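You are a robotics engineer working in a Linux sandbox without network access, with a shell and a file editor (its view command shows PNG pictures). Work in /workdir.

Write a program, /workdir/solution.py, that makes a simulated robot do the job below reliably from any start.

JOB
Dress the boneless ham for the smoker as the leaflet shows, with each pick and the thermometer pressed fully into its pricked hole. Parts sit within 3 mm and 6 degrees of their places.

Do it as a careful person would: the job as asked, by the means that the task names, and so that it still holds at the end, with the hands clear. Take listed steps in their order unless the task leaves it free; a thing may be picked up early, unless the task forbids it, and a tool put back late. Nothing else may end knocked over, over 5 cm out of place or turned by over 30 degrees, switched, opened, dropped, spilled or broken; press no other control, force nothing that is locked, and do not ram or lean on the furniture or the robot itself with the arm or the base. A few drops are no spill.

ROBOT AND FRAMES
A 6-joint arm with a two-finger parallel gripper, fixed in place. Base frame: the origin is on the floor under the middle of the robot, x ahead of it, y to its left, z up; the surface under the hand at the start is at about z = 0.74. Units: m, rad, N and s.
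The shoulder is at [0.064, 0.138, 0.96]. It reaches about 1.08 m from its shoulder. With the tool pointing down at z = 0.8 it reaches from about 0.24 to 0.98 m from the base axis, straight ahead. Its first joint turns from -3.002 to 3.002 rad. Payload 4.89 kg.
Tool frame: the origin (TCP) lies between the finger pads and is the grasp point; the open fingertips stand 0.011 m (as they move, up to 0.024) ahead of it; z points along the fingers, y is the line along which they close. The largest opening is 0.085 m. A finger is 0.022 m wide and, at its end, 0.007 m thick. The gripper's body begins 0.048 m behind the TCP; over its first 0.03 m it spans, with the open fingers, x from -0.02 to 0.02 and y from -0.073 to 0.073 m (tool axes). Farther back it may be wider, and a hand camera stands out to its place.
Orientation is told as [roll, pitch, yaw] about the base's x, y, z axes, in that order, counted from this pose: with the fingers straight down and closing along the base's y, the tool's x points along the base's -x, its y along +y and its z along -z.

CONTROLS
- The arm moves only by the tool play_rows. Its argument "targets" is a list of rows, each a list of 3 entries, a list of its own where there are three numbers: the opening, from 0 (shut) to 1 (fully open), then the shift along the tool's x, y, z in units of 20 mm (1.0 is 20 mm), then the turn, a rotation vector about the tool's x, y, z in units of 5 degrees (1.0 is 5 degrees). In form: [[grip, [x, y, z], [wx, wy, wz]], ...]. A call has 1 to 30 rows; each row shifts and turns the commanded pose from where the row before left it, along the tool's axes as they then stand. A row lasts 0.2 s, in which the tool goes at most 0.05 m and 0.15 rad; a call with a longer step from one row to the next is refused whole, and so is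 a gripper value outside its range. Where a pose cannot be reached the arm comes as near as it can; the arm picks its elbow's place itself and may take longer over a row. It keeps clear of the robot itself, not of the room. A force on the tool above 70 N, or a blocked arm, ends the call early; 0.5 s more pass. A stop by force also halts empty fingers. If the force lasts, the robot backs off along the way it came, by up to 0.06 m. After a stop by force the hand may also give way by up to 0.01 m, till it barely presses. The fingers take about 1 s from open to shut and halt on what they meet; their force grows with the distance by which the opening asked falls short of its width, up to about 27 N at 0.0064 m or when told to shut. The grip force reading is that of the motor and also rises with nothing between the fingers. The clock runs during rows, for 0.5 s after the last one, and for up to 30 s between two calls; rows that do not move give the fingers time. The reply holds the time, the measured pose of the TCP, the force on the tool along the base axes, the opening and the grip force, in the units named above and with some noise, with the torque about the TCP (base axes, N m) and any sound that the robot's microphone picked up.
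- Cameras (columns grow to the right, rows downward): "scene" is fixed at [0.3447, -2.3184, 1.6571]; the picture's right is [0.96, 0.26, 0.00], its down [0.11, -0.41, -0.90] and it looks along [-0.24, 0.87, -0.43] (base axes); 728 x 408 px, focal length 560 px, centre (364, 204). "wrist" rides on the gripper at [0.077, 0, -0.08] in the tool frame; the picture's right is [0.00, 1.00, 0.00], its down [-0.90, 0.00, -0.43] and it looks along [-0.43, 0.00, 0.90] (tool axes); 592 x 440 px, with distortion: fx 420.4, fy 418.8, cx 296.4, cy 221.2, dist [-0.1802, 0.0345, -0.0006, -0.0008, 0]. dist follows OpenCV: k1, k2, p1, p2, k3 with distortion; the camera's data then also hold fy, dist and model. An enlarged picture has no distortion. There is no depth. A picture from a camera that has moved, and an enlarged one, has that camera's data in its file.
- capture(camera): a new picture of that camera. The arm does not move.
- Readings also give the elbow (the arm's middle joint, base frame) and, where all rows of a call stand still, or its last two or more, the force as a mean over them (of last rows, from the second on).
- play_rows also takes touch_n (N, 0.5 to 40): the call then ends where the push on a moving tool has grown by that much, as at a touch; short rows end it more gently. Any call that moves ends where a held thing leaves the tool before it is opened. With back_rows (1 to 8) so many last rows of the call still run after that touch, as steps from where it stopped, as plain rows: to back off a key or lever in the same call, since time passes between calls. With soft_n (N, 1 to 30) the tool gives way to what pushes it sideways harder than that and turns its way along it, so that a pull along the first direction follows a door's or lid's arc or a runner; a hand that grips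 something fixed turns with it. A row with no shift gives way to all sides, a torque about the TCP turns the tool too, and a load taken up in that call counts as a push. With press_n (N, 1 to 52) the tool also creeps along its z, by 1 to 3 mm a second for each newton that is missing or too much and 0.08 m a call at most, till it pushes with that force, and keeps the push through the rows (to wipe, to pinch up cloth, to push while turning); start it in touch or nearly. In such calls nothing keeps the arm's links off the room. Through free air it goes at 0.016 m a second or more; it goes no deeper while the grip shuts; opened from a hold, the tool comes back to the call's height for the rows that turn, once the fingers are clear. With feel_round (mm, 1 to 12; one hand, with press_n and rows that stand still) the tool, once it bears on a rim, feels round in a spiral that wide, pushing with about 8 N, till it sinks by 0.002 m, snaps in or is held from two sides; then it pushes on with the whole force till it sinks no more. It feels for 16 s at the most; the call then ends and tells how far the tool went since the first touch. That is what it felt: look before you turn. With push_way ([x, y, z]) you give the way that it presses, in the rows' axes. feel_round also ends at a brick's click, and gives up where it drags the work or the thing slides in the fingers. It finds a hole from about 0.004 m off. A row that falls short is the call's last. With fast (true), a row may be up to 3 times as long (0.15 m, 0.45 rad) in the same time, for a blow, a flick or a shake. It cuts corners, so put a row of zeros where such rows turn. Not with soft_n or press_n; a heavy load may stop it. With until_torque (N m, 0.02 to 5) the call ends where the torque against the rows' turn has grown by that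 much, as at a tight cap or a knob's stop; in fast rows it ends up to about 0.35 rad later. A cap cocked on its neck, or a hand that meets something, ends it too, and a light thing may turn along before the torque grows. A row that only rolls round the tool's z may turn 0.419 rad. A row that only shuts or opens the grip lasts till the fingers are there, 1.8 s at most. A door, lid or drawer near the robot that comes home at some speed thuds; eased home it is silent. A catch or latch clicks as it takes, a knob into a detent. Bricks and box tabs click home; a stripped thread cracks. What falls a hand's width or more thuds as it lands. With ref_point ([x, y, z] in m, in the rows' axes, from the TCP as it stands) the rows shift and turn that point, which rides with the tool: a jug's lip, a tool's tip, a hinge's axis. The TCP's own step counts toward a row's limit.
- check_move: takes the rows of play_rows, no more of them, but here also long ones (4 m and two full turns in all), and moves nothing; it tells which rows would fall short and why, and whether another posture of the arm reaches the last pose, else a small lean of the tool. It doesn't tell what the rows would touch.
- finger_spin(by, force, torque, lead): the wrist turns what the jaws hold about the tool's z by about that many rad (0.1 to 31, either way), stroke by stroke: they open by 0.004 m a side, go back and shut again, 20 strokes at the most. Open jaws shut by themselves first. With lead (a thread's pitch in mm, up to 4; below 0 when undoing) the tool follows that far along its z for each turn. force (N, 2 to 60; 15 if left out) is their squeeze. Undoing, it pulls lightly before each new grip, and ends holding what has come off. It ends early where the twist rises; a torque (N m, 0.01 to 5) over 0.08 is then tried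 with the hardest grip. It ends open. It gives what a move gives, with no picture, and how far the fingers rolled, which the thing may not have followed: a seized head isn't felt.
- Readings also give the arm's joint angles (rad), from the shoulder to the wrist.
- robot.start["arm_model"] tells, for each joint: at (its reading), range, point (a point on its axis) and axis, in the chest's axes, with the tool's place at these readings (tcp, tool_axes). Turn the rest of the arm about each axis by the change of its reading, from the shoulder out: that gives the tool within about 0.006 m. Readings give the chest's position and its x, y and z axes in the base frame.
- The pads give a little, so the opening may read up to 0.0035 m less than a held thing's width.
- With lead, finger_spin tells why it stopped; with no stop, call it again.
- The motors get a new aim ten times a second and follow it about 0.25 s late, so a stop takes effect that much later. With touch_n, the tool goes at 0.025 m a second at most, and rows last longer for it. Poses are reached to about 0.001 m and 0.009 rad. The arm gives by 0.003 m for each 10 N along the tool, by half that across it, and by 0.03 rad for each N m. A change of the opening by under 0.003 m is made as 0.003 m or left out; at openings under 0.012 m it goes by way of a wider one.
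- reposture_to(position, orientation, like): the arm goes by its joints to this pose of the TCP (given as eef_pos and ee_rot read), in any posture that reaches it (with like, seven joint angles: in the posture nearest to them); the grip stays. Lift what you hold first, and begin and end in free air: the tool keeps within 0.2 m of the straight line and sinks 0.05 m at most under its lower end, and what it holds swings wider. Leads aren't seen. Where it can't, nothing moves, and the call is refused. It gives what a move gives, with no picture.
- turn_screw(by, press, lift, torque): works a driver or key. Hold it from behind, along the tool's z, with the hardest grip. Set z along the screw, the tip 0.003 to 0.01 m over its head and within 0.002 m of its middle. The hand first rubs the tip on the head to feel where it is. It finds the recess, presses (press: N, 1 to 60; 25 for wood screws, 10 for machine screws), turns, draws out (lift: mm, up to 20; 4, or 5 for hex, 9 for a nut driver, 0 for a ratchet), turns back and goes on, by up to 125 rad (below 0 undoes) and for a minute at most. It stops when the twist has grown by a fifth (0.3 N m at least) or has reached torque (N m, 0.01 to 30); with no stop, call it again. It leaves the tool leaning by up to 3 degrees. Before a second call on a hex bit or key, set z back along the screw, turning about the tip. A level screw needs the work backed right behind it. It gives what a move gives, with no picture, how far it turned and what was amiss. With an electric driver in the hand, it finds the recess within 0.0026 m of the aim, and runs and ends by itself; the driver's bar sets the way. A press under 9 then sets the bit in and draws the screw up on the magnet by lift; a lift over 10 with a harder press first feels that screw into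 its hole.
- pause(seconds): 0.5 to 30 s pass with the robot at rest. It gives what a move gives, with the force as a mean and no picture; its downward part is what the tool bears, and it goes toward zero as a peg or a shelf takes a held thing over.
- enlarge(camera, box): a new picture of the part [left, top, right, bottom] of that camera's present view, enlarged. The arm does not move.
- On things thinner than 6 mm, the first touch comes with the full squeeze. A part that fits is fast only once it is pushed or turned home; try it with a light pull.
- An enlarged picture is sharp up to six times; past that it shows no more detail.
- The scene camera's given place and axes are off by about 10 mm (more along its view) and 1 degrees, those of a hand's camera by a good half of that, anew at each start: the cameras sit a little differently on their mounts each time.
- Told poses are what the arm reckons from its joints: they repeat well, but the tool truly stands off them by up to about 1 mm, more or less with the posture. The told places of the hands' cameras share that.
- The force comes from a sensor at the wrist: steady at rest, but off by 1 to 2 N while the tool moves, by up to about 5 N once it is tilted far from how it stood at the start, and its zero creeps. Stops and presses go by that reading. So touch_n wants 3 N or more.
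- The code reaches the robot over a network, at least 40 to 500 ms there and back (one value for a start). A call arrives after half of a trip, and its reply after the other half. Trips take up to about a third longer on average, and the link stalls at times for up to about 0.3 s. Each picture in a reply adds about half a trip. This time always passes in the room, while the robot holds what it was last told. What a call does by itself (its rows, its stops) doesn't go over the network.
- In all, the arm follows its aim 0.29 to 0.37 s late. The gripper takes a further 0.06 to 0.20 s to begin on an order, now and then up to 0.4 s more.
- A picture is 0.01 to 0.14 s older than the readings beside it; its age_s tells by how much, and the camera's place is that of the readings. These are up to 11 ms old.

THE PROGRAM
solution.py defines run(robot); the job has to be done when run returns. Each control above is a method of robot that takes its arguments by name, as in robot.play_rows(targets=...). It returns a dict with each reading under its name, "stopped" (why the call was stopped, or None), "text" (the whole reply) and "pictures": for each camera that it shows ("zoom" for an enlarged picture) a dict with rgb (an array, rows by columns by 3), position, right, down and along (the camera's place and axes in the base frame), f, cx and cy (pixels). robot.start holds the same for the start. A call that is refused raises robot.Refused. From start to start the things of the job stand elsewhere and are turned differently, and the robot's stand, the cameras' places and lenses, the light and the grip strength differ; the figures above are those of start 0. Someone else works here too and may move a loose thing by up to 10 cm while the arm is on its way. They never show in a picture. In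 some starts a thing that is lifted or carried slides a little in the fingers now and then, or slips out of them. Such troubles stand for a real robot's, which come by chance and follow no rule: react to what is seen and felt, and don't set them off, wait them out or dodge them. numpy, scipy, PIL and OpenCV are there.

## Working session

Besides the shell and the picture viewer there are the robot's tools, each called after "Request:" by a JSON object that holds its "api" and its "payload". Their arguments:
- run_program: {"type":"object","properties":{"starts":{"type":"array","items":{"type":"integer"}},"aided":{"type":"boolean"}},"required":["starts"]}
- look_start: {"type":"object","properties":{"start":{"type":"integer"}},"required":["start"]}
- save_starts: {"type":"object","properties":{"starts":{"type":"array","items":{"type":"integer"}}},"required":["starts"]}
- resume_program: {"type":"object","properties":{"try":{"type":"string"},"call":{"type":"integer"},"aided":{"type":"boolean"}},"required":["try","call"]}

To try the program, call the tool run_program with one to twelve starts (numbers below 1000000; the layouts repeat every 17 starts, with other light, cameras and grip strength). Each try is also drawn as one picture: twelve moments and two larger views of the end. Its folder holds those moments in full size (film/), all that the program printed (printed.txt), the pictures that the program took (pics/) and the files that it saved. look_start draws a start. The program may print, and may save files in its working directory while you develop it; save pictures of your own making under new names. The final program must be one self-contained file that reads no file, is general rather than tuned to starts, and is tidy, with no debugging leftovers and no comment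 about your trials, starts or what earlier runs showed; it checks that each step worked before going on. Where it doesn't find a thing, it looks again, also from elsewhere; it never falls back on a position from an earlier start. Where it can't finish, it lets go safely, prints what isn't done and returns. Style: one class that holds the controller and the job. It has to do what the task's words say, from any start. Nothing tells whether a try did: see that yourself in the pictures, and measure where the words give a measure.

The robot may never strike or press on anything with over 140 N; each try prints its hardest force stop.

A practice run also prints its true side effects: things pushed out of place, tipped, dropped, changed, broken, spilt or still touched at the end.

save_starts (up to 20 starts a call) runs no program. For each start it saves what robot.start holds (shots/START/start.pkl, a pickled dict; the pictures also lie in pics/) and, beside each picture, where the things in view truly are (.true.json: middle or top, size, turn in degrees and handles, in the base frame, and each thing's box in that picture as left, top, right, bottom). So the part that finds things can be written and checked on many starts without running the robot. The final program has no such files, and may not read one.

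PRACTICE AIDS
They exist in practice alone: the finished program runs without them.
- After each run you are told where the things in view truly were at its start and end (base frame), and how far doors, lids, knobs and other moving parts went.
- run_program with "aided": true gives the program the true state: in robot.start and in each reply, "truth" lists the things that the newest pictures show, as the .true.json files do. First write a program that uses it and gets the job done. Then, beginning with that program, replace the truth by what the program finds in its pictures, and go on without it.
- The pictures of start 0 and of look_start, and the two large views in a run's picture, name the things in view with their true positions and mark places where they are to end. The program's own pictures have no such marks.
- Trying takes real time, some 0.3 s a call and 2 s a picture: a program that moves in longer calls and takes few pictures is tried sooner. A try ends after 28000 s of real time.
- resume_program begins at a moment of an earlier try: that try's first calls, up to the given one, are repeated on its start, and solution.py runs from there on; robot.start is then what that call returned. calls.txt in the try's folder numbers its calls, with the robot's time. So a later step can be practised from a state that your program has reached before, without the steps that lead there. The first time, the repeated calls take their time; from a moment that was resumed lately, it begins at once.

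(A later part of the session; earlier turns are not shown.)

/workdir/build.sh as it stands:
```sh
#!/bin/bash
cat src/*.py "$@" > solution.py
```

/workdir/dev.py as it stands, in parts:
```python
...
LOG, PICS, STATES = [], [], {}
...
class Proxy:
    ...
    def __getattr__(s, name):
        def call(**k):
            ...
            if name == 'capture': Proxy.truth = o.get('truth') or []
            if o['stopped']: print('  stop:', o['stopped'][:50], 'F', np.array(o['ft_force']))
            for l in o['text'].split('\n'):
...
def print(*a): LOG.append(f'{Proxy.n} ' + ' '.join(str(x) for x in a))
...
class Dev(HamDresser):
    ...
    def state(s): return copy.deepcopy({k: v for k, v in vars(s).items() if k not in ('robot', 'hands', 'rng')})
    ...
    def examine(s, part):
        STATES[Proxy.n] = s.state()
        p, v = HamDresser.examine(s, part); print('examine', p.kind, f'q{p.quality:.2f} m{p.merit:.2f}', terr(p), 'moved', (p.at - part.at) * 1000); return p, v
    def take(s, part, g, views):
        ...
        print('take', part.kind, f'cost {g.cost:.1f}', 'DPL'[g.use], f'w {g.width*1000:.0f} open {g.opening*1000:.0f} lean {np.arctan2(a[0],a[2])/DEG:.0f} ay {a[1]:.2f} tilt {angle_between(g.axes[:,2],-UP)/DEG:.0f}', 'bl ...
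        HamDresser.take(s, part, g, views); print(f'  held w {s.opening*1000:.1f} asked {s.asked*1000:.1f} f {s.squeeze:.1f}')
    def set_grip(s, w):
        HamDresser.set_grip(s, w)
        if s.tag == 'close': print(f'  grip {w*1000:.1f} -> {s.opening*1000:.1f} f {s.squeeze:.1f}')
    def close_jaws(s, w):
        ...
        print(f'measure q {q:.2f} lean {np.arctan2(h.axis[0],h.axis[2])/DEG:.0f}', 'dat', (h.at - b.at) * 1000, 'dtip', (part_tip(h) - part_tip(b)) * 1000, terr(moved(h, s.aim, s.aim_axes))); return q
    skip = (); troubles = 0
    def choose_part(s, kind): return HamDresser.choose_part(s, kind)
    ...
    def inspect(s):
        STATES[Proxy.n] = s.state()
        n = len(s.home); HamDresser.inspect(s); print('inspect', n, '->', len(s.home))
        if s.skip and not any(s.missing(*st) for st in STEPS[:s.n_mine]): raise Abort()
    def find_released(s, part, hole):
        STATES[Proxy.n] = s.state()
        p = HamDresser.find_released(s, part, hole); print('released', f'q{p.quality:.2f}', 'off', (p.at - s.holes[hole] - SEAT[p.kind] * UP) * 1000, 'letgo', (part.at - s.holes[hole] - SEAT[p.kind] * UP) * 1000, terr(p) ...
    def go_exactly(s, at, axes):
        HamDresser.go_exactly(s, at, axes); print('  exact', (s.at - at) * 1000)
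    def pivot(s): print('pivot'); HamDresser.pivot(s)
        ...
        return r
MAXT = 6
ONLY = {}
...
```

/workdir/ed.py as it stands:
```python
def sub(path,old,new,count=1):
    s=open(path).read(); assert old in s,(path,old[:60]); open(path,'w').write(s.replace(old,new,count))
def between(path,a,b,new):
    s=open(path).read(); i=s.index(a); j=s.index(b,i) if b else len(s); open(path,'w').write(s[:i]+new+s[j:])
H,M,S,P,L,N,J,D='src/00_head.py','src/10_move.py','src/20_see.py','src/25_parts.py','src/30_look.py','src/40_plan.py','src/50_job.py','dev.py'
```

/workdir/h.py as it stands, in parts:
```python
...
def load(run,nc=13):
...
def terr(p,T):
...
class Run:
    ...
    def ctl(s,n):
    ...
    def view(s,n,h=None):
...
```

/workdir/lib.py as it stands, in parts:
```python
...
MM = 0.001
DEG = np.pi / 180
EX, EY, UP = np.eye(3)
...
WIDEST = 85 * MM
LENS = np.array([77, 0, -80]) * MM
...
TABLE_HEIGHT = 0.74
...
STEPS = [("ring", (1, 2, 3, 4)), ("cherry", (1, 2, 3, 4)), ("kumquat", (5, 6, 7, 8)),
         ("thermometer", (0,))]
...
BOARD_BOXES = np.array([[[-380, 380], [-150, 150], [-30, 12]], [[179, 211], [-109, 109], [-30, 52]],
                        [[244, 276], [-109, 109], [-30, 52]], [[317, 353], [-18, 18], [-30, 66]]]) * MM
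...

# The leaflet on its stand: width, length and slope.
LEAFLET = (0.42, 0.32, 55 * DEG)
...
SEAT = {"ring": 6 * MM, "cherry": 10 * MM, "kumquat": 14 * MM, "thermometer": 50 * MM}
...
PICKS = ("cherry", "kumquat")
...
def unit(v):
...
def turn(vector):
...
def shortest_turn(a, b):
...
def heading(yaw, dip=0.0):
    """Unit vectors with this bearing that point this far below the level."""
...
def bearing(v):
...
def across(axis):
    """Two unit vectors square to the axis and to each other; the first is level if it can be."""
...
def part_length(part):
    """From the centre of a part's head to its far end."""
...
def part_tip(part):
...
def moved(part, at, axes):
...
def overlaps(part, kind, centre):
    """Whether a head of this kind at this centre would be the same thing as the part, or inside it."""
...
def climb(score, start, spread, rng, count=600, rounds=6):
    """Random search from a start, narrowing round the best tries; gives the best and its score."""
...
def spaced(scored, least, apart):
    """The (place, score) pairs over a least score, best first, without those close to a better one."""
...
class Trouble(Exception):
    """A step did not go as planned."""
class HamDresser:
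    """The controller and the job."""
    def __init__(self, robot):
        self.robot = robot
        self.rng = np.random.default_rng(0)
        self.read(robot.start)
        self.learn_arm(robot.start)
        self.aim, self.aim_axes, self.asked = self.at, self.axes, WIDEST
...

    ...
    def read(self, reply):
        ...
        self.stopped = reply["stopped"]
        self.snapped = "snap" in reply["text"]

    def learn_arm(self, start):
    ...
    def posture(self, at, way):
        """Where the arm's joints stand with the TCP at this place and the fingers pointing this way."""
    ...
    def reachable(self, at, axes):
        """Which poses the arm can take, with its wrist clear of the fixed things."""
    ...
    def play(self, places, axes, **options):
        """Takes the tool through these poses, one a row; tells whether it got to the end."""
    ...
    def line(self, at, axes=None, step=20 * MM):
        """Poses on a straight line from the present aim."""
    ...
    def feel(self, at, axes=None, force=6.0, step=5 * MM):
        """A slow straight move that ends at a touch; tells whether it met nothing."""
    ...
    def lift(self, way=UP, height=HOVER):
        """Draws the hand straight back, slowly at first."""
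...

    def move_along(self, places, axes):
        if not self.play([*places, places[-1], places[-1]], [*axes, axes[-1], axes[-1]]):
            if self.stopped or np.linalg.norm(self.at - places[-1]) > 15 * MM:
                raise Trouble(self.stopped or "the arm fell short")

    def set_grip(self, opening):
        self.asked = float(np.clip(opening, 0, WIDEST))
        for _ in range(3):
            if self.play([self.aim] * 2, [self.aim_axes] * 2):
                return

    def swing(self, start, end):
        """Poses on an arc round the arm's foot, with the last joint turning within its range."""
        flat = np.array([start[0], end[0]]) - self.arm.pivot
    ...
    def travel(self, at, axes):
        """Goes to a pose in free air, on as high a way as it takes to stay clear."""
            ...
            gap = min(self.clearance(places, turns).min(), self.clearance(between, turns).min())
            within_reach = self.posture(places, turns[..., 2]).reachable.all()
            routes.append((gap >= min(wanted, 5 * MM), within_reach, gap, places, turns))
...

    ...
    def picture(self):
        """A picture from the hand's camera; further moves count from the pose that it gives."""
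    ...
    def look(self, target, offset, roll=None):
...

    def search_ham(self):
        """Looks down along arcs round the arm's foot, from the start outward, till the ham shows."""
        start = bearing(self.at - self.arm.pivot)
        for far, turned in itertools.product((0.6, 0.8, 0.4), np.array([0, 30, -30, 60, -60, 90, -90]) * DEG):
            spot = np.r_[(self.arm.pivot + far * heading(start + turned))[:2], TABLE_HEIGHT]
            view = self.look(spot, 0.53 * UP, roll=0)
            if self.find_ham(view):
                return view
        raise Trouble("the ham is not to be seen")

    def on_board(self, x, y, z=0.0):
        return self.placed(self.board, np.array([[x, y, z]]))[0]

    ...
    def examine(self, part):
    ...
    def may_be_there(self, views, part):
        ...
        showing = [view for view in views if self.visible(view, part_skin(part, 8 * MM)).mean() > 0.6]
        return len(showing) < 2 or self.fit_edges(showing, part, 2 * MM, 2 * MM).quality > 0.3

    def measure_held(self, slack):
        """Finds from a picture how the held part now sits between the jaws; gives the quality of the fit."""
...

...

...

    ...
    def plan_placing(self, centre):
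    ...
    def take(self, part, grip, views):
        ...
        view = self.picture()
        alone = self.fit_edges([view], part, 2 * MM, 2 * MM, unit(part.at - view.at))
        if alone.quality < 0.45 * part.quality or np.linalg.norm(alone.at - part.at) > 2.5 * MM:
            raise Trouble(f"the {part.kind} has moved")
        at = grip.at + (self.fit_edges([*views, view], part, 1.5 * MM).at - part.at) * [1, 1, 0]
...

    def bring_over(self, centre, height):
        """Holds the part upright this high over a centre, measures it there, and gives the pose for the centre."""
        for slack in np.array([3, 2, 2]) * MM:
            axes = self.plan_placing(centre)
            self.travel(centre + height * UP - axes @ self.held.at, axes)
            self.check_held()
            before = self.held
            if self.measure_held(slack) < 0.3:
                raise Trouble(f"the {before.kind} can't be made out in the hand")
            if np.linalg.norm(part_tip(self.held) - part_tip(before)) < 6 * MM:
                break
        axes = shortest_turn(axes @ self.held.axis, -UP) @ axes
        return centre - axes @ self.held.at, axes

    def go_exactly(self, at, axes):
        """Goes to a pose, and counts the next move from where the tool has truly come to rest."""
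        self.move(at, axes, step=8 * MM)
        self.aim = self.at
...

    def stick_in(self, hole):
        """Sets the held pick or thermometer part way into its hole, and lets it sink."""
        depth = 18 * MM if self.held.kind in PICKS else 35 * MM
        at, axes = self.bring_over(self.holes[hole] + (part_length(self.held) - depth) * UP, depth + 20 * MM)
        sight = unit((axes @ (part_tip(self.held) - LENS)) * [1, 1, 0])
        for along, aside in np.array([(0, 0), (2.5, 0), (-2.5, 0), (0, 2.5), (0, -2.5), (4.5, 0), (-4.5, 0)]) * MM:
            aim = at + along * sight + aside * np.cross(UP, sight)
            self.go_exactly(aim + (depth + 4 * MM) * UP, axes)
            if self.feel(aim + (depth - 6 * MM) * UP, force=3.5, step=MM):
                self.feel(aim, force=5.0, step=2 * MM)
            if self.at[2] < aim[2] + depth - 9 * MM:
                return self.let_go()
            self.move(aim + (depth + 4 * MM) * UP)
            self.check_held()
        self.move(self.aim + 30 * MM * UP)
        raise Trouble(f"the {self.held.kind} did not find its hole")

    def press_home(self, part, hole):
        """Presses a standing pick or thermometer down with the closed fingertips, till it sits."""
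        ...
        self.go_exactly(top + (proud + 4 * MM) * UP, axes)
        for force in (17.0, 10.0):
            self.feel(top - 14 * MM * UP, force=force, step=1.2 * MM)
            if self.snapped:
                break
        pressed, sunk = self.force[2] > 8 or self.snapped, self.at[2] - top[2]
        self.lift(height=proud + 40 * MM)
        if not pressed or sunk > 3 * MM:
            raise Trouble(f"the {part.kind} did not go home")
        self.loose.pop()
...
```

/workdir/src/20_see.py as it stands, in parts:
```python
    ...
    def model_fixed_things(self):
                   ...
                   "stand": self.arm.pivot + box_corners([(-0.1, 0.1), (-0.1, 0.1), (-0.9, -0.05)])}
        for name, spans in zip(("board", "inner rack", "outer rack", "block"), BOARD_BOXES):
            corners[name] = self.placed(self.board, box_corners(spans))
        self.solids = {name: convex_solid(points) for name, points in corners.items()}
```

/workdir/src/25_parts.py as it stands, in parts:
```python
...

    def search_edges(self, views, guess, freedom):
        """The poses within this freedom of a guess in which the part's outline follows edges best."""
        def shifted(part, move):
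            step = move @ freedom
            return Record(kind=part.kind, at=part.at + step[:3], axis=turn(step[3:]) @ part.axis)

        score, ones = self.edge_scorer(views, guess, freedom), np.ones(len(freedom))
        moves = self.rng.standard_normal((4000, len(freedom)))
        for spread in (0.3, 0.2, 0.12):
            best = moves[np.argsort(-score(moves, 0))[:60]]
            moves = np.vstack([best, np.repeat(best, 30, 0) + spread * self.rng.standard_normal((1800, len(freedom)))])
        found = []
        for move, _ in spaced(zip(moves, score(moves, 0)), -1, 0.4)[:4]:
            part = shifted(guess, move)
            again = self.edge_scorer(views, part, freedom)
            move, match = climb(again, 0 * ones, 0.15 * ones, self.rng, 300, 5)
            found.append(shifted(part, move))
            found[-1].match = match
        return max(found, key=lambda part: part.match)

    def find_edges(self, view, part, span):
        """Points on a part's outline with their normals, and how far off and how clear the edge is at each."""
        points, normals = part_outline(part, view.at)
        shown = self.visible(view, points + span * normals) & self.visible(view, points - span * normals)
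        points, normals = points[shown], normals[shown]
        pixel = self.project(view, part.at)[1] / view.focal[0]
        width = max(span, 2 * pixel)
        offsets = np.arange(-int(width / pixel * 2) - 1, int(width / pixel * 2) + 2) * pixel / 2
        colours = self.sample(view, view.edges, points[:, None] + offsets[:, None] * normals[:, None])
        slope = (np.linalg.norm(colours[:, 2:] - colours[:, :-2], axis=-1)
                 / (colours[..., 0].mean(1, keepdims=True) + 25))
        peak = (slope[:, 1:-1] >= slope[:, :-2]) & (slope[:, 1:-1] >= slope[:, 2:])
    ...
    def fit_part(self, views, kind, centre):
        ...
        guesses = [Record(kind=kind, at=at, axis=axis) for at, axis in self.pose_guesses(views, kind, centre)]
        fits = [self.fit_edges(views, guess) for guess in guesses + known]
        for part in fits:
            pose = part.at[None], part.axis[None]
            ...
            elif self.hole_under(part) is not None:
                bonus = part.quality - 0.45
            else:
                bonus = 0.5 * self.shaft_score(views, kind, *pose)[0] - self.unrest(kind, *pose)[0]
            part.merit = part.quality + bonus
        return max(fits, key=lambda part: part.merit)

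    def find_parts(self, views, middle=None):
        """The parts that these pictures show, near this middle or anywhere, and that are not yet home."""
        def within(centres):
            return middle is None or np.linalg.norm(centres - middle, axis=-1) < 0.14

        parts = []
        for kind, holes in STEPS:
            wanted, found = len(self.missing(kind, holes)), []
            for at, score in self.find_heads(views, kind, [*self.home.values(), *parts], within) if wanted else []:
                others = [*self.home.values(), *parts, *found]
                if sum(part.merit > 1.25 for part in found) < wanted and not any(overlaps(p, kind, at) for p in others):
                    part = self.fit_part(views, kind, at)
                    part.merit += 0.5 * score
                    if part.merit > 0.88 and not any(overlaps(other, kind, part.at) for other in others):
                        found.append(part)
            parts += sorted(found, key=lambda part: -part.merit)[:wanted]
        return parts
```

```bash
cd /workdir && export OMP_NUM_THREADS=1 && python - <<'E'
from ed import *
between(P,"    def search_edges(","    def find_edges(",'''    def search_edges(self, views, guess, freedom):
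        """The pose within this freedom of a guess in which the part's outline follows edges best."""
        def shifted(part, move):
            step = move @ freedom
            return Record(kind=part.kind, at=part.at + step[:3], axis=turn(step[3:]) @ part.axis)

        score, ones = self.edge_scorer(views, guess, freedom), np.ones(len(freedom))
        moves = self.rng.standard_normal((6000, len(ones))) * np.linspace(0, 1.5, 6000)[:, None] ** 0.5
        for spread in (0.35, 0.25, 0.15):
            best = moves[np.argsort(-score(moves, 0))[:100]]
            moves = np.vstack([best, np.repeat(best, 20, 0) + spread * self.rng.standard_normal((2000, len(ones)))])
        scores = score(moves, 0)
        top = np.argsort(-scores)[:200]
        found = []
        for move, _ in spaced(zip(moves[top], scores[top]), -1, 0.5)[:3]:
            part = shifted(guess, move)
            move, match = climb(self.edge_scorer(views, part, freedom), 0 * ones, 0.15 * ones, self.rng, 300, 5)
            found.append(shifted(part, move))
            found[-1].match = match
        return max(found, key=lambda part: part.match)

    def refit(self, views, guess, shift, lean):
        """The part where the pictures show it, within about this shift and lean of a guess."""
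        freedom = np.zeros((5, 6))
        freedom[:3, :3], freedom[3:, 3:] = shift * np.eye(3), lean * np.array(across(guess.axis))
        found = self.search_edges(views, guess, freedom)
        part = self.fit_edges(views, found, 1.2 * MM, 2 * MM)
        part.match = found.match
        return part

''')
sub(P,"""        fits = [self.fit_edges(views, guess) for guess in guesses + known]
""","""        shift, lean = {"ring": (2, 4), "thermometer": (5, 4)}.get(kind, (1.5, 4))
        fits = [self.refit(views, guess, shift * MM, lean * DEG) for guess in guesses + known]
""")
sub(P,"            part.merit = part.quality + bonus\n","            part.merit = 2 * part.match + bonus\n")
sub(P,"                bonus = part.quality - 0.45\n","                bonus = 0.2\n")
E
cat > t13.py <<'E'
from h import *
import collections
rows=[]
def go(h,W,T,c,tag):
    known=list(h.home.values())
    for kind,_ in STEPS:
        for at,sc in h.find_heads(W,kind,known,lambda x: c is None or np.linalg.norm(x-c,axis=-1)<0.14)[:6]:
            if any(overlaps(o,kind,at) for o in h.home.values()): continue
            t0=time.time(); p=h.fit_part(W,kind,at); t0=time.time()-t0; e,dt,t=terr(p,T); pose=p.at[None],p.axis[None]
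            sh=h.ring_score(W,*pose)[0] if kind=='ring' else h.shaft_score(W,kind,*pose)[0]
            ok=t is not None and np.linalg.norm(e)<3.5 and abs(dt)<8
            cls='T' if ok else ('near' if t is not None and np.linalg.norm(e)<25 else 'F')
            if ok and kind=='ring': known.append(p)
            rows.append((kind[:2],cls,p.quality,p.match,sc,sh,p.merit+0.5*sc,t0,np.linalg.norm(e)/100,h.hole_under(p) is not None,tag))
for name in sys.argv[2:]:
    if name.startswith('007'):
        h,L,V=load(name); T=list({tuple(t['centre']):t for e in L[:13] for t in e['truth']}.values()); go(h,V[5:13],T,None,name); continue
    r=Run(name); ex=[int(l.split()[0]) for l in open(f'runs/{name}/log.txt') if ' examine ' in l][:12]
    for n in ex:
        ns=[k for k in r.pics if k<=n][-3:]; h=r.ctl(ns[0]-1); h.loose=[]; W=[r.view(k) for k in ns]; T=list({tuple(t['centre']):t for v in W for t in v.truth}.values())
        go(h,W,T,W[0].at+0.24*W[0].axes[:,2],f'{name}:{n}')
pickle.dump(rows,open(sys.argv[1],'wb'))
G=collections.defaultdict(list)
for r in rows: G[r[0],r[1],r[-2]].append(r[2:-2])
print('q,match,patch,shaft,merit,time,err')
for k in sorted(G):
    a=np.array(G[k]); print(k,len(a),'min',(a.min(0)*100).round(),'med',(np.median(a,0)*100).round(),'max',(a.max(0)*100).round())
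E
(time python t13.py tmp/r1.pkl 014_start{11,2,5,6,8}) > tmp/o1.txt 2>&1 & (time python t13.py tmp/r2.pkl 007_start{1,10,11,13,14,2,4,5,8,9}) > tmp/o2.txt 2>&1; wait; cat tmp/o1.txt tmp/o2.txt
```

```text
q,match,patch,shaft,merit,time,err
('ch', 'F', False) 2 min [35. 17. 32. 10. 51. 23. 54.] med [38. 21. 34. 18. 54. 26. 64.] max [42. 25. 36. 26. 58. 29. 75.]
('ch', 'T', False) 18 min [ 65.  45.  74.  47. 161.  19.   1.] med [ 75.  54.  85.  74. 189.  29.   1.] max [ 87.  62.  90.  81. 205.  44.   2.]
('ch', 'T', True) 2 min [ 80.  59.  68.  12. 175.  30.   0.] med [ 81.  60.  72.  15. 176.  33.   1.] max [ 82.  61.  75.  18. 176.  35.   1.]
('ch', 'near', False) 2 min [52. 29. 32. 27. 98. 20. 18.] med [ 53.  33.  49.  39. 106.  22.  19.] max [ 55.  38.  66.  51. 114.  25.  21.]
('ku', 'F', False) 3 min [34.  9. 31.  9. 48. 24. 66.] med [34. 14. 35. 19. 56. 33. 82.] max [ 35.  24.  51.  31.  79.  37. 467.]
('ku', 'F', True) 1 min [ 28.   8.  32.  -2.  53.  37. 124.] med [ 28.   8.  32.  -2.  53.  37. 124.] max [ 28.   8.  32.  -2.  53.  37. 124.]
('ku', 'T', False) 18 min [ 73.  36.  60.  41. 126.  20.   1.] med [ 83.  51.  84.  69. 174.  27.   1.] max [ 88.  57.  90.  85. 196.  39.   1.]
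('ku', 'near', False) 1 min [44. 27. 72. 44. 88. 29. 20.] med [44. 27. 72. 44. 88. 29. 20.] max [44. 27. 72. 44. 88. 29. 20.]
('th', 'F', False) 34 min [ 20.   7.  32. -17. -18.  69.  34.] med [ 31.  14.  43.  12.  43. 103. 120.] max [ 45.  21.  74.  62.  87. 156. 769.]
('th', 'T', False) 16 min [53. 41. 33. 16. 93. 83.  1.] med [ 58.  49.  73.  78. 170. 103.   1.] max [ 70.  55.  84.  82. 185. 164.   3.]
('th', 'T', True) 16 min [ 63.  47.  67.   4. 158. 101.   1.] med [ 70.  53.  88.   5. 169. 112.   1.] max [ 76.  55.  90.   9. 174. 159.   2.]
('th', 'near', False) 7 min [33. 17. 37. 15. 31. 73.  3.] med [ 45.  36.  77.  50. 116. 117.   9.] max [ 55.  42.  83.  73. 146. 132.  19.]

real	1m48.721s
user	1m47.091s
sys	0m0.766s
q,match,patch,shaft,merit,time,err
('ch', 'T', False) 37 min [ 58.  45.  78.  37. 152.  24.   0.] med [ 73.  55.  89.  78. 192.  39.   2.] max [ 83.  62.  94.  91. 215.  71.   3.]
('ch', 'T', True) 3 min [ 84.  67.  63.  15. 191.  51.   1.] med [ 86.  70.  63.  22. 191.  52.   1.] max [ 88.  72.  73.  24. 195.  63.   1.]
('ku', 'F', False) 20 min [ 15.   5.  37. -17.  14.  10.  93.] med [ 25.  12.  46.   8.  42.  31. 494.] max [ 41.  15.  60.  26.  67.  56. 590.]
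('ku', 'T', False) 40 min [ 66.  43.  56.  33. 148.  23.   0.] med [ 84.  51.  89.  76. 183.  39.   1.] max [ 92.  57.  93.  90. 203.  65.   3.]
('ri', 'F', False) 2 min [26. 14. 36. 65. 62. 34. 40.] med [26. 18. 37. 69. 73. 37. 42.] max [27. 22. 38. 74. 85. 41. 45.]
('ri', 'T', False) 40 min [ 81.  59.  74.  73. 188.  14.   0.] med [ 86.  66.  86.  98. 221.  39.   1.] max [ 97.  72.  93.  99. 237.  74.   3.]
('ri', 'near', False) 2 min [ 40.  51.  42.  89. 162.  30.  10.] med [ 42.  51.  42.  89. 162.  32.  15.] max [ 44.  51.  42.  89. 163.  34.  21.]
('th', 'F', False) 31 min [  9.   7.  52. -14.  17.  35.  63.] med [ 27.  18.  65.  18.  56.  67. 690.] max [ 54.  35.  79.  51. 104. 154. 972.]
('th', 'F', True) 2 min [  0.   0.  56.   0.  48. 148. 381.] med [ 20.   8.  58.   0.  64. 161. 417.] max [ 40.  16.  60.   1.  81. 174. 453.]
('th', 'T', False) 27 min [ 57.  42.  51.  69. 150.  93.   0.] med [ 62.  50.  82.  84. 173. 149.   2.] max [ 71.  58.  93.  88. 200. 188.   3.]

real	2m58.593s
user	3m0.741s
sys	0m3.905s
```

```bash
cd /workdir && export OMP_NUM_THREADS=1 && python - <<'E'
from ed import *
# walls
sub(H,"""# The leaflet on its stand""","""# Where the arm keeps out, about the board: the window's wall with its sill, the back wall and its shelf.
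WALLS = np.array([[[-1500, -610], [-2000, 2000], [-300, 1500]], [[-2000, 2000], [490, 1500], [-300, 1500]],
                  [[-2000, 2000], [280, 1500], [690, 1500]]]) * MM

# The leaflet on its stand""")
sub(S,"""        for name, spans in zip(("board", "inner rack", "outer rack", "block"), BOARD_BOXES):
""","""        names = "board", "inner rack", "outer rack", "block", "end wall", "back wall", "shelf"
        for name, spans in zip(names, [*BOARD_BOXES, *WALLS]):
""")
# sounds, blocked moves
sub(M,"""        self.snapped = "snap" in reply["text"]
""","""        self.snaps += "snap" in reply["text"]
""")
sub(H if "self.rng = np.random" in open(H).read() else M,"""        self.read(robot.start)
""","""        self.snaps = 0
        self.read(robot.start)
""")
between(M,"    def move_along(","    def set_grip(",'''    def move_along(self, places, axes):
        """Follows these poses and comes to rest; where it is stopped, it backs off the way it came."""
        way = [(self.aim, self.aim_axes), *zip(places, axes)]
        if self.play([*places, places[-1], places[-1]], [*axes, axes[-1], axes[-1]]):
            return
        stopped = self.stopped
        if stopped:
            got_to = np.argmin([np.linalg.norm(at - self.at) + 0.1 * np.linalg.norm(now - self.axes) for at, now in way])
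            self.play(*self.line(*way[max(got_to - 3, 0)]))
        if stopped or np.linalg.norm(self.at - places[-1]) > 15 * MM:
            raise Trouble(stopped or "the arm fell short")

''')
sub(M,"within_reach = self.posture(places, turns[..., 2]).reachable.all()","within_reach = self.reachable(places, turns).all()")
between(P,"    def find_parts(",None,'''    def find_parts(self, views, middle=None):
        """The parts that these pictures show, near this middle or anywhere, and that are not yet home."""
        def within(centres):
            return middle is None or np.linalg.norm(centres - middle, axis=-1) < 0.14

        parts = []
        for kind, holes in STEPS:
            wanted, known, fits, found = len(self.missing(kind, holes)), [*self.home.values(), *parts], [], []
            for at, score in self.find_heads(views, kind, known, within) if wanted else []:
                sure = [part for part in found if part.merit > 1.6]
                if len(sure) < wanted and not any(overlaps(other, kind, at) for other in known + sure):
                    fits.append(self.fit_part(views, kind, at))
                    fits[-1].merit += 0.5 * score
                    found = []
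                    for part in sorted(fits, key=lambda fit: -fit.merit):
                        if part.merit > 1.05 and not any(overlaps(other, kind, part.at) for other in known + found):
                            found.append(part)
            parts += found[:wanted]
        return parts
''')
between(L,"    def search_ham(","    def on_board(",'''    def search_ham(self):
        """Looks down along arcs round the arm's foot, from the start outward, till the ham shows."""
        start = bearing(self.at - self.arm.pivot)
        for far, turned in itertools.product((0.6, 0.75, 0.45), np.array([0, 30, -30, 60, -60, 90, -90]) * DEG):
            if not turned or -30 * DEG < start + turned < 80 * DEG:
                spot = np.r_[(self.arm.pivot + far * heading(start + turned))[:2], TABLE_HEIGHT]
                view = self.look(spot, 0.53 * UP, roll=0)
                if self.find_ham(view):
                    return view
        raise Trouble("the ham is not to be seen")

''')
sub(L,"self.fit_edges(showing, part, 2 * MM, 2 * MM).quality > 0.3","self.refit(showing, part, 1.5 * MM, 3 * DEG).match > 0.25")
between(L,"    def measure_held(",None,'''    def seen_near(self, view, part, shifts, turns):
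        """The part where one picture shows it, after about these shifts and turns at most."""
        freedom = np.array([np.r_[shift, 0, 0, 0] for shift in shifts] + [np.r_[0, 0, 0, spin] for spin in turns])
        return self.search_edges([view], part, freedom)

    def see_held(self):
        """The held part as a new picture shows it, in tool axes, with how well it matches."""
        view = self.picture()
        part, jaws = moved(self.held, view.tool_at, view.tool_axes), view.tool_axes[:, 1]
        sight, lean = unit(part.at - view.at), (8 if part.kind in PICKS else 3) * DEG
        found = self.seen_near(view, part, [3 * MM * np.cross(sight, jaws), 0.7 * MM * jaws, 0.7 * MM * sight],
                               [lean * jaws, 0.6 * lean * np.cross(jaws, part.axis)])
        slide = found.at - part.at
        found.at = found.at - sight * (slide @ sight)
        slid = np.linalg.norm(found.at - part.at) > 1.5 * MM
        fit = self.fit_edges([view], found, MM, 2 * MM, None if slid else sight, jaws)
        return moved(fit, -view.tool_at @ view.tool_axes, view.tool_axes.T), found.match

    def find_released(self, part, hole):
        """Where the part just let go at this hole has come to rest."""
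        view = self.picture()
        seat = self.holes[hole] + SEAT[part.kind] * UP
        ahead = unit((seat - view.at) * [1, 1, 0])
        aside, half = np.cross(UP, ahead), (part.at[2] - seat[2]) / 2 * UP
        if part.kind == "ring":
            found = self.seen_near(view, Record(kind="ring", at=seat, axis=-UP), [2 * MM * ahead, 2 * MM * aside], [])
        else:
            found = self.seen_near(view, Record(kind=part.kind, at=seat + half, axis=-UP),
                                   [half, MM * aside, 0.3 * MM * ahead], [DEG * ahead, DEG * aside])
        fit = self.fit_edges([view], found, MM, 2 * MM, UP if part.kind == "ring" else ahead)
        if found.match > 0.3 and self.hole_reached(fit, [hole]) is not None:
            self.loose.append(fit)
            return fit
        self.loose.append(part)
        return self.examine(part)[0]

    def inspect(self):
        """Checks in two pictures that all that was placed is still so; what is not counts as loose again."""
        self.asked = WIDEST
        views = [self.look(self.ham.at, turn(UP * self.ham.yaw) @ [x, -0.04, 0.25]) for x in (-0.09, 0.09)]
        for (kind, hole), part in list(self.home.items()):
            fit = self.refit(views, part, MM, 2 * DEG)
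            off = fit.at - self.holes[hole] - SEAT[kind] * UP
            if fit.match < 0.25 or np.linalg.norm(off[:2]) > 2.5 * MM or abs(off[2]) > 3.5 * MM:
                del self.home[kind, hole]
                self.loose.append(part)
''')
sub(J,"""        alone = self.fit_edges([view], part, 2 * MM, 2 * MM, unit(part.at - view.at))
        if alone.quality < 0.45 * part.quality or np.linalg.norm(alone.at - part.at) > 2.5 * MM:
""","""        alone = self.seen_near(view, part, 2 * MM * np.array(across(unit(part.at - view.at))),
                               2 * DEG * np.array(across(part.axis)))
        if alone.match < 0.45 * part.match or np.linalg.norm(alone.at - part.at) > 2.5 * MM:
""")
between(J,"    def bring_over(","    def go_exactly(",'''    def bring_over(self, centre, height):
        """Holds the part upright this high over a centre, measures it there, and gives the pose for the centre."""
        for _ in range(4):
            axes = self.plan_placing(centre)
            self.travel(centre + height * UP - axes @ self.held.at, axes)
            self.check_held()
            seen, match = self.see_held()
            if match < 0.22:
                height += 15 * MM
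                continue
            change, self.held = np.linalg.norm(part_tip(seen) - part_tip(self.held)), seen
            if change < 3 * MM:
                axes = shortest_turn(axes @ self.held.axis, -UP) @ axes
                return centre - axes @ self.held.at, axes
        raise Trouble(f"the {self.held.kind} can't be made out in the hand")

''')
between(J,"    def stick_in(","    def press_home(",'''    def stick_in(self, hole):
        """Sets the held pick or thermometer part way into its hole, and lets it sink."""
        depth = 18 * MM if self.held.kind in PICKS else 25 * MM
        for along, aside in np.array([(0, 0), (2.5, 0), (-2.5, 0), (0, 0), (4.5, 0), (-4.5, 0)]) * MM:
            at, axes = self.bring_over(self.holes[hole] + (part_length(self.held) - depth) * UP, depth + 20 * MM)
            at = at + along * unit((axes @ (part_tip(self.held) - LENS)) * [1, 1, 0])
            self.go_exactly(at + (depth + 4 * MM) * UP, axes)
            if self.feel(at + (depth - 6 * MM) * UP, force=3.5, step=MM):
                self.feel(at, force=5.0, step=2 * MM)
            if self.at[2] < at[2] + depth - 9 * MM:
                seen, match = self.see_held()
                if match > 0.2 and np.linalg.norm(part_tip(seen) - part_tip(self.held)) < 7 * MM:
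                    return self.let_go()
            self.lift(height=at[2] + depth + 20 * MM - self.aim[2])
        raise Trouble(f"the {self.held.kind} did not find its hole")

''')
sub(J,"for along, aside in np.array([(0, 0), (2.5, 0), (-2.5, 0), (0, 0), (4.5, 0), (-4.5, 0)]) * MM:","for along in np.array([0, 2.5, -2.5, 0, 4.5, -4.5]) * MM:")
sub(J,"""        for force in (17.0, 10.0):
            self.feel(top - 14 * MM * UP, force=force, step=1.2 * MM)
            if self.snapped:
                break
        pressed, sunk = self.force[2] > 8 or self.snapped, self.at[2] - top[2]
        self.lift(height=proud + 40 * MM)
        if not pressed or sunk > 3 * MM:
""","""        snaps = self.snaps
        for force in (17.0, 27.0):
            pressed = not self.feel(top - 14 * MM * UP, force=force, step=1.2 * MM)
            if self.snaps > snaps or not pressed:
                break
        short = self.at[2] - top[2]
        self.lift(height=proud + 40 * MM)
        if not pressed or abs(short) > 2.5 * MM:
""")
between(D,"    def measure_held(","    skip = ()",'''    def see_held(s):
        STATES[Proxy.n] = s.state()
        b = s.held; h, q = HamDresser.see_held(s)
        print(f'measure m {q:.2f} lean {np.arctan2(h.axis[0],h.axis[2])/DEG:.0f}', 'dat', (h.at - b.at) * 1000, 'dtip', (part_tip(h) - part_tip(b)) * 1000, terr(moved(h, s.aim, s.aim_axes))); return h, q
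    def seen_near(s, *a):
        p = HamDresser.seen_near(s, *a); s.last = p.match; return p
''')
sub(D,"f'q{p.quality:.2f} m{p.merit:.2f}'","f'm{p.match:.2f} M{p.merit:.2f}'")
sub(D,"print('released', f'q{p.quality:.2f}',","print('released', f'm{s.last:.2f}',")
sub(D,"print(f'  held w {s.opening*1000:.1f}","print(f'  last look {s.last:.2f} held w {s.opening*1000:.1f}")
sub(D,"        if s.tag == 'close': print(","        if s.tag == 'close' and w < 0: print(")
sub(D,"            if o['stopped']: print('  stop:', o['stopped'][:50],","            if o['stopped'] and 'tool changed' not in o['stopped']: print('  stop:', o['stopped'][:90],")
sub(D,"        HamDresser.go_exactly(s, at, axes); print('  exact', (s.at - at) * 1000)","        HamDresser.go_exactly(s, at, axes)")
sub(D,"        n = len(s.home); HamDresser.inspect(s); print('inspect', n, '->', len(s.home))","""        n = len(s.home); s.fits = []; HamDresser.inspect(s); print('inspect', n, '->', len(s.home), ' '.join(s.fits)); s.fits = None""")
sub(D,"    skip = ()","""    fits = None
    def refit(s, v, g, *a):
        p = HamDresser.refit(s, v, g, *a)
        if s.fits is not None: s.fits.append(f'{p.kind[0]}{p.match:.2f}{(p.at - g.at) * 1000}')
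        return p
    skip = ()""")
E
cat t10.py; sed -n 1,200p mock.py
```

```text
from h import *
for s in map(int,sys.argv[1:]):
    h,L,V=load(f'007_start{s}'); 
    h.learn_arm(pickle.load(open(f'shots/{s}/start.pkl','rb'))); h.model_fixed_things()
    h.loose=pickle.load(open(f'tmp/parts{s}.pkl','rb')); out=[]
    for p in list(h.loose):
        t=time.time(); g=h.plan_grip(p); dt=time.time()-t
        if g is None: out.append(f'{p.kind[:2]}:NONE({dt:.0f}s)'); continue
        o=f'{p.kind[:2]}:{g.cost:.1f}{"DPL"[g.use]}w{g.width*1000:.0f}'+('B' if g.blocker else '')+(f'({dt:.0f}s)' if dt>1 else '')
        h.held=moved(p,-g.at@g.axes,g.axes.T); h.opening=g.width; h.aim,h.aim_axes=g.at,g.axes; h.at=g.at
        keep=h.loose; h.loose=[q for q in keep if q is not p and (q.kind!='ring' or p.kind=='ring')]
        t=time.time()
        if g.use==PIVOT:
            pv=h.plan_pivot(); o+='pv-' if pv is None else f'pv{(np.arctan2(h.held.axis[0],h.held.axis[2])-pv.swing)/DEG:.0f}'
        if g.use==LAY_DOWN:
            try: h.plan_lay_down(); o+=f'ld{time.time()-t:.0f}s'
            except Trouble: o+='ld-'
        h.loose=keep; h.held=None
        out.append(o)
        if p.kind=='ring': h.loose=[q for q in h.loose if q is not p]
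    print(s,*out)
"""python mock.py SEED [kinds] : crude offline world to catch logic errors"""
import sys,os,pickle,builtins,time
os.system('cd /workdir; cat src/*.py dev.py > tmp/mk%d.py'%os.getpid()); sys.path.insert(0,'tmp'); X=__import__('mk%d'%os.getpid()); os.remove('tmp/mk%d.py'%os.getpid())
globals().update({k:v for k,v in vars(X).items() if k not in('print','__name__')})
COL={'ring':[(215,195,60)],'cherry':[(190,15,20),(225,195,130),(225,195,130)],'kumquat':[(235,140,20),(225,195,130),(225,195,130)],'thermometer':[(190,190,190),(150,150,150),(200,200,200)]}
def rest(g,p):
    """drop a part to a resting pose, crudely"""
    fixed=list(g.solids.values())
    def drop(q):
        S=part_skin(q); zs=np.arange(0.16,-0.12,-0.0005); gaps=gaps_to(fixed,(S+zs[:,None,None]*UP).astype(np.float32)); return zs[np.argmax(gaps<0)]+0.0005
    best=None
    for dip in ([90,80,70] if p.kind=='ring' else range(-30,40,3)):
        q=Record(kind=p.kind,at=p.at.copy(),axis=heading(bearing(p.axis),dip*DEG)); q.at[2]=0.8; q.at=q.at+UP*drop(q)
        z=(q.at+q.axis*{'ring':0,'cherry':-.003,'kumquat':-.003,'thermometer':.015}[p.kind])[2]
        if best is None or z<best[0]-1e-4: best=(z,q)
    p.at,p.axis=best[1].at,best[1].axis
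class Mock:
    class Refused(Exception): pass
    def __init__(s,seed):
        s.rng=rng=np.random.default_rng(seed); st=pickle.load(open(f'shots/{seed%17}/start.pkl','rb')); s.start=st; s.cam=st['pictures']['wrist']
        s.g=g=HamDresser(Record(start=st)); g.table=0.74; c=np.array([rng.uniform(.39,.54),0]); c[1]=.85-c[0]+rng.uniform(-.07,.08); yaw=-45*DEG
        g.ham=Record(at=np.r_[c,.842],yaw=yaw); g.holes=g.ham.at+HAM_HOLES@turn(UP*yaw).T; g.board=np.r_[c-0.007,yaw]; g.leaflet=np.r_[g.on_board(rng.uniform(-.08,.06),0.2)[:2],yaw+rng.uniform(-.14,.14)]; g.model_fixed_things()
        s.at,s.axes,s.w,s.asked,s.t=g.at,g.axes,0.085,0.085,0; s.parts=[]; s.held=None; s.mount=rng.normal(size=6)*0.005; s.F=np.zeros(3); s.text=''
        for kind,hs in STEPS:
            for _ in hs:
                while True:
                    u,v=(rng.uniform(-.4,-.19),rng.uniform(-.15,.15)) if kind=='ring' else (rng.uniform(.12,.45),rng.uniform(-.21,.18))
                    p=Record(kind=kind,at=g.on_board(u,v),axis=heading(rng.uniform(0,7)),seated=False); rest(g,p)
                    if gaps_to([g.solids['ham'],g.solids['leaflet']]+s.parts,part_skin(p)[None])[0]>0.002 and p.at[2]<(0.775 if kind!='thermometer' else 0.82) and abs(p.axis[2])<(1.1 if kind=='ring' else .45): break
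                s.parts.append(p)
    def reply(s,stopped=None):
        e=Rotation.from_matrix(s.axes@TOOL_DOWN).as_euler('xyz'); t,s.text=s.text,''
        return dict(eef_pos=s.at.copy(),ee_rot=e,ft_force=s.F,grip_width=s.w,finger_force=6.0 if s.held else 0,stopped=stopped,text=t,time_s=s.t)
    def pause(s,seconds): s.t+=seconds+0.5; return s.reply()
    def play_rows(s,targets,touch_n=None):
        assert 1<=len(targets)<=30; s.t+=1; s.F=np.zeros(3); g=s.g
        for grip,d,r in targets:
            d=np.array(d)*0.02; r=np.array(r)*5*DEG
            if np.linalg.norm(d)>0.05 or np.linalg.norm(r)>0.15 or not 0<=grip<=1: raise s.Refused(f'step {d} {r}')
            s.t+=max(0.2,np.linalg.norm(d)/0.025 if touch_n else 0)
            s.at=s.at+s.axes@d; s.axes=s.axes@turn(r); s.grip(grip*0.085)
            if not g.posture(s.at,s.axes[:,2]).reachable or abs(g.roll_of(s.at,s.axes))>3.002: X.print('  MOCK unreachable')
            hand=carried(s.at[None],s.axes[None],g.hand_model(s.w).dense)
            if s.held:
                p,loc=s.held; q=moved(loc,s.at,s.axes); p.at,p.axis=q.at,q.axis
                if p.kind in PICKS and np.linalg.norm(r)>0.01 and touch_n and np.linalg.norm(d)<0.004 and p.at[2]<0.83: loc.axis=turn(-r)@loc.axis
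                tip=part_tip(p)
                if p.kind!='ring' and touch_n and tip[2]<0.842 and p.at[2]>0.845 and np.linalg.norm(tip-g.ham.at)<0.1 and np.linalg.norm((g.holes-tip)[:,:2],axis=1).min()>0.0023 and d@s.axes[2]<0: s.F=UP*4; return s.reply('touch')
            for p in s.parts:
                if s.w<0.003 and hasattr(p,'hole') and gaps_to([p],hand)[0]<-0.0005 and touch_n:
                    s.F=UP*touch_n; p.at=g.holes[p.hole]+SEAT[p.kind]*UP; s.text='' if p.seated else 'heard: snap'; p.seated=True; return s.reply('touch')
            others=[p for p in s.parts if not(s.held and p is s.held[0])]
            if gaps_to(g.solids.values(),hand)[0]<-0.0005: X.print('  MOCK hit fixed',gaps_to(g.solids.values(),hand)*1000); 
            elif gaps_to(others,hand)[0]<-0.002: X.print('  MOCK hit part',gaps_to(others,hand)*1000)
        return s.reply()
    def grip(s,w):
        if w==s.asked: return
        s.asked=w; g=s.g
        if s.held and w<s.w: return
        if s.held:
            p=s.held[0]; s.held=None; off=np.linalg.norm((g.holes-part_tip(p))[:,:2],axis=1)
            if p.kind!='ring' and off.min()<0.0025 and p.axis[2]<-0.95: p.hole=off.argmin(); p.at=g.holes[p.hole]+(SEAT[p.kind]+MM)*UP; p.axis=-UP
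            else: rest(g,p)
        s.w=w
        for p in s.parts:
            S=(part_skin(p,0.001)-s.at)@s.axes if np.linalg.norm(p.at-s.at)<0.08 else np.ones((1,3)); S=S[(abs(S[:,0])<0.011)&(S[:,2]<finger_reach(w))&(S[:,2]>-0.02)&(abs(S[:,1])<0.045)]
            if len(S) and np.ptp(S[:,1])>w+0.001 and w>0 and np.ptp(S[:,1])<w+0.01 and abs(S[:,1].max()+S[:,1].min())<0.016:
                loc=moved(p,-s.at@s.axes,s.axes.T); loc.at[1]-=(S[:,1].max()+S[:,1].min())/2; s.held=(p,loc); s.w=np.ptp(S[:,1])-0.0005; break
    def capture(s,camera):
        s.t+=0.3; g=s.g; R=s.axes@LENS_AXES; pos=s.at+s.axes@LENS; c=s.cam
        v=Record(at=pos+R@s.mount[:3],axes=R@turn(s.mount[3:]),dist=c['dist'],focal=np.array([c['f'],c['fy']]),centre=np.array([c['cx'],c['cy']])-.5)
        im=np.zeros((880,1184,3),np.uint8); im[:]=(170,120,60)
        def poly(P,col):
            u,d=g.project(v,P); u=u[d>0.01]
            if len(u)>2: cv2.fillConvexPoly(im,cv2.convexHull(((u*2+.5)*16).astype(np.int32)),tuple(map(int,col)),8,4)
        def quad(A,B,C,col,n=8):
            for i in range(n):
                for j in range(n): poly(np.array([A+(B-A)*(i+a)/n+(C-A)*(j+b)/n for a in(0,1) for b in(0,1)]),col)
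        disc=lambda c,r:c+r*heading(np.arange(20)*np.pi/10)
        Lf=g.placed(g.leaflet,np.array([[-.21,0,0],[.21,0,0],[-.21,.32*np.cos(55*DEG),.32*np.sin(55*DEG)]])); quad(*Lf,(215,215,210))
        B=g.placed(g.board,box_corners(BOARD_BOXES[0])); quad(B[1],B[3],B[5],(195,145,78))
        def paint(p):
            if p.kind=='ring':
                keep=im.copy(); poly(part_skin(p),np.array(COL['ring'][0])*0.7); e1,e2=across(p.axis); a=np.arange(40)[:,None]*np.pi/20; C=np.cos(a)*e1+np.sin(a)*e2; up=-p.axis*np.sign(-p.axis@(v.at-p.at))
                poly(p.at+up*.0058+C*.0345,COL['ring'][0]); poly(p.at+up*.0058+C*.0145,np.array(COL['ring'][0])*0.6)
                m=[cv2.fillConvexPoly(np.zeros(im.shape[:2],np.uint8),(g.project(v,p.at+up*z+C*.0145)[0]*2+1).astype(np.int32),1) for z in(.0058,-.0058)]; m=(m[0]&m[1])>0; im[m]=keep[m]; return
            S=part_skin(p,0.0015); al=(S-p.at)@p.axis; full=SHAPES[p.kind]
            for k in sorted(range(3),key=lambda k:-np.linalg.norm(p.at+p.axis*(full[k][1]+full[k][2])/2-v.at)):
                f,lo,hi,r,_=full[k]; e1,e2=across(p.axis); a=np.arange(32)[:,None]*np.pi/16; C=np.cos(a)*e1+np.sin(a)*e2
                prof=[(hi*np.cos(t),r*np.sin(t)) for t in np.linspace(0,np.pi,20)] if f=='ball' else [(lo,r),(hi,r)] if f=='rod' else [(lo,r),(hi-.006,r),(hi,0)]
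                if f=='spike' and hasattr(p,'hole'): continue
                poly(np.vstack([p.at+p.axis*z+C*q for z,q in prof]),COL[p.kind][k])
        low=[p for p in s.parts if p.at[2]<0.79 and not(s.held and p is s.held[0])]
        for p in low: paint(p)
        for b in BOARD_BOXES[1:]:
            b=b.copy(); b[2,0]=.012; P=g.placed(g.board,box_corners(b))
            for j in range(6): poly(np.vstack([P[[0,1,4,5]]+(P[2]-P[0])*(j+e)/6 for e in(0,1)]),(110,62,40))
            quad(P[1],P[3],P[5],(140,85,55),4)
        for h in g.placed(g.board,RACK_HOLES): poly(disc(h,.0025),(15,10,8))
        a=np.arange(40)*np.pi/20; o=np.c_[np.cos(a),np.sin(a)]; o=np.sign(o)*abs(o)**.77
        poly(g.placed([*g.ham.at[:2],g.ham.yaw],np.vstack([np.c_[o*z[:2],np.full(40,z[2])] for z in [(120,96,12),(131,106,57),(112,90,102)]])*MM),(125,55,28))
        for h in g.holes: poly(disc(h,.0055),(215,190,160)); poly(disc(h,.0025),(25,20,20))
        for p in sorted([p for p in s.parts if all(p is not q for q in low)],key=lambda p:p.at[2]+(1 if s.held and p is s.held[0] else 0)): paint(p)
        for b in hand_blocks(s.w)[:8]: poly(s.at+b@s.axes.T,(35,35,35))
        rgb=np.clip(cv2.GaussianBlur(cv2.resize(im,(592,440),interpolation=cv2.INTER_AREA).astype(np.float32),(0,0),.6)+s.rng.normal(size=(440,592,3))*1.5,0,255).astype(np.uint8); s.last=rgb
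        T=[dict(name=p.kind,centre=p.at+p.axis*OFF[p.kind],tilt=round(angle_between(p.axis,-UP)/DEG)) for p in s.parts]
        return dict(stopped=None,text='',truth=T,pictures=dict(wrist=dict(c,rgb=rgb,position=pos,right=R[:,0],down=R[:,1],along=R[:,2])))
if __name__=='__main__':
    seed=int(sys.argv[1]); m=Mock(seed)
    if len(sys.argv)>2: Dev.skip=tuple(k for k,_ in STEPS if k[0] not in sys.argv[2])
    os.makedirs(f'tmp/mock{seed}',exist_ok=True); os.chdir(f'tmp/mock{seed}'); X.run(m); cv2.imwrite('last.png',m.last[...,::-1])
    print(seed,*[l for l in LOG if any(w in l for w in('MOCK','Trying','Not done','dressed','Error','Abort','end t'))][:14],sep='\n  ')
```

```bash
cd /workdir && export OMP_NUM_THREADS=1 && (timeout 400 python mock.py 3 > tmp/o1.txt 2>&1 & timeout 400 python mock.py 4 > tmp/o2.txt 2>&1; wait; cat tmp/o1.txt tmp/o2.txt); grep -c . tmp/mock3/log.txt; grep "inspect" tmp/mock3/log.txt | cut -c1-250
```

```text
3
  38 Trying again: the hand has no room to set the ring in.
  101 Trying again: no loose ring is to be seen.
  430 The ham is dressed.
  432 end t=926 real 147 cpu 184
4
  380 The ham is dressed.
  382 end t=825 real 121 cpu 180
192
142 inspect 4 -> 4 r0.74[-0.1 -0.   0.1] r0.75[-0.  -0.1  0.2] r0.76[-0.   0.   0.1] r0.76[ 0.  -0.1  0.2]
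278 inspect 8 -> 8 r0.67[-0.1 -0.1  0.2] r0.68[-0.1 -0.1  0.2] r0.71[-0.   0.   0.1] r0.72[ 0.  -0.   0.2] c0.61[-0.1  0.   0. ] c0.61[ 0.  -0.1 -0. ] c0.64[-0.   0.1 -0.3] c0.65[ 0.1 -0.1 -0.2]
399 inspect 12 -> 12 r0.67[-0.1 -0.1  0.2] r0.68[-0.1 -0.1  0.2] r0.71[-0.   0.   0.1] r0.72[ 0.  -0.   0.2] c0.61[-0.1 -0.   0. ] c0.61[ 0.  -0.1 -0. ] c0.64[-0.   0.1 -0.3] c0.65[ 0.1 -0.1 -0.1] k0.56[-0.  -0.  -0.1] k0.61[-0. -0.  0.] k0.60[ 0. -0
430 inspect 13 -> 13 r0.60[-0.1 -0.   0.2] r0.60[-0.1 -0.1  0.3] r0.66[-0.  -0.   0.2] r0.66[-0.  -0.1  0.3] c0.61[-0.1  0.  -0.1] c0.61[ 0.  -0.1 -0. ] c0.64[-0.   0.1 -0.2] c0.65[ 0.1 -0.1 -0.1] k0.57[-0.  -0.  -0.1] k0.62[-0. -0. -0.] k0.61[-0. -0
```

```bash
cd /workdir && sed -i 's/^MAXT = 6/MAXT = 8/' dev.py && ./build.sh dev.py && sed -n 1,14p tmp/mock3/log.txt | cut -c1-170 && cat > sm.py <<'E'
"""python sm.py RUN [starts]: one line per advance, plus the anomalies"""
import sys,glob,re,numpy as np
def vec(l,key):
    m=re.search(key+r' \[([^\]]*)\]',l); return np.array(m.group(1).split(),float) if m else None
for d in sorted(glob.glob(f'runs/{sys.argv[1]}_start*'),key=lambda d:int(d.split('start')[1])):
    if len(sys.argv)>2 and d.split('start')[1] not in sys.argv[2:]: continue
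    try: Ls=open(d+'/log.txt').read().split('\n')
    except OSError: print(d,'no log'); continue
    out=[];cur=''
    for l in Ls:
        w=l.split()
        if len(w)<2: continue
        if w[1]=='==': cur+=f' {w[0]}{w[3][0]}'
        elif w[1]=='take': cur+=w[5]+('' if w[7] in('22','70','42') else 'w'+w[7])+('b' if 'blocked' in l else '')+(w[2][0] if w[2][0]!=cur.split()[-1].strip('0123456789')[0] else '')
        elif w[1]=='measure':
            cur+='m'; e=vec(l,'err')
            if float(w[3])<0.28 or e is not None and np.linalg.norm(e)>2.5: out.append(l)
        elif w[1]=='examine':
            e=vec(l,'err')
            if e is not None and np.linalg.norm(e)>2.5 or np.linalg.norm(vec(l,'moved'))>25: out.append(l)
        elif w[1]=='feel':
            if w[2]=='3.5' and w[3]=='False': cur+='x'
            if w[2]=='27.0': cur+='!'
        elif w[1]=='released':
            o=vec(l,'off')
            if cur.split()[-1].strip('0123456789')[0]=='r' and np.linalg.norm(o[:2])>1.5: out.append(l)
        elif w[1]=='inspect':
            if w[2]!=w[4]: out.append(l[:600])
        elif w[1]=='found':
            if l.count("'")!=26: out.append(l)
        elif w[1] in('Trying','Not','stop:','The') or 'Error' in l or 'Abort' in w[-1] or 'MOCK' in l or '!!' in l and 'snap' not in l: out.append(l[:150])
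        elif w[1]=='end': end=l
    print(d[5:],end,'|',cur); print('\n'.join('     '+o[:200] for o in out if 'is dressed' not in o)) if len(out)>1 or not out or 'dressed' not in out[0] else None
E
```

```text
26 board q 1.92
26 found ['ri2.3', 'ri2.3', 'ri2.3', 'ri2.2', 'ch2.2', 'ch2.1', 'ch2.1', 'ch2.0', 'ku2.1', 'ku2.0', 'ku2.0', 'ku2.0', 'th2.1'] table 740.0
26 == advance ring [1, 2, 3, 4] t=43
32 examine ring m0.69 M2.31 err [-0.  -0.   0.1] dtilt 0 tilt 0 moved [-0.  0. -0.]
32 take ring cost 0.7 D w 70 open 84 lean -0 ay -0.00 tilt 0 
35   feel 6.0 True [ 0. -0.  0.] F [0. 0. 0.]
38   last look 0.62 held w 68.5 asked 66.2 f 6.0
38 Trying again: the hand has no room to set the ring in.
40 lay down
42   feel 4.0 True [-0.  0.  0.] F [0. 0. 0.]
44 == advance ring [1, 2, 3, 4] t=85
50 examine ring m0.66 M2.25 err [-0.   0.   0.1] dtilt 0 tilt 0 moved [ 0.   0.  -1.6]
50 take ring cost 0.9 D w 70 open 84 lean -0 ay 0.00 tilt 0 
53   feel 6.0 True [-0. -0.  0.] F [0. 0. 0.]
```

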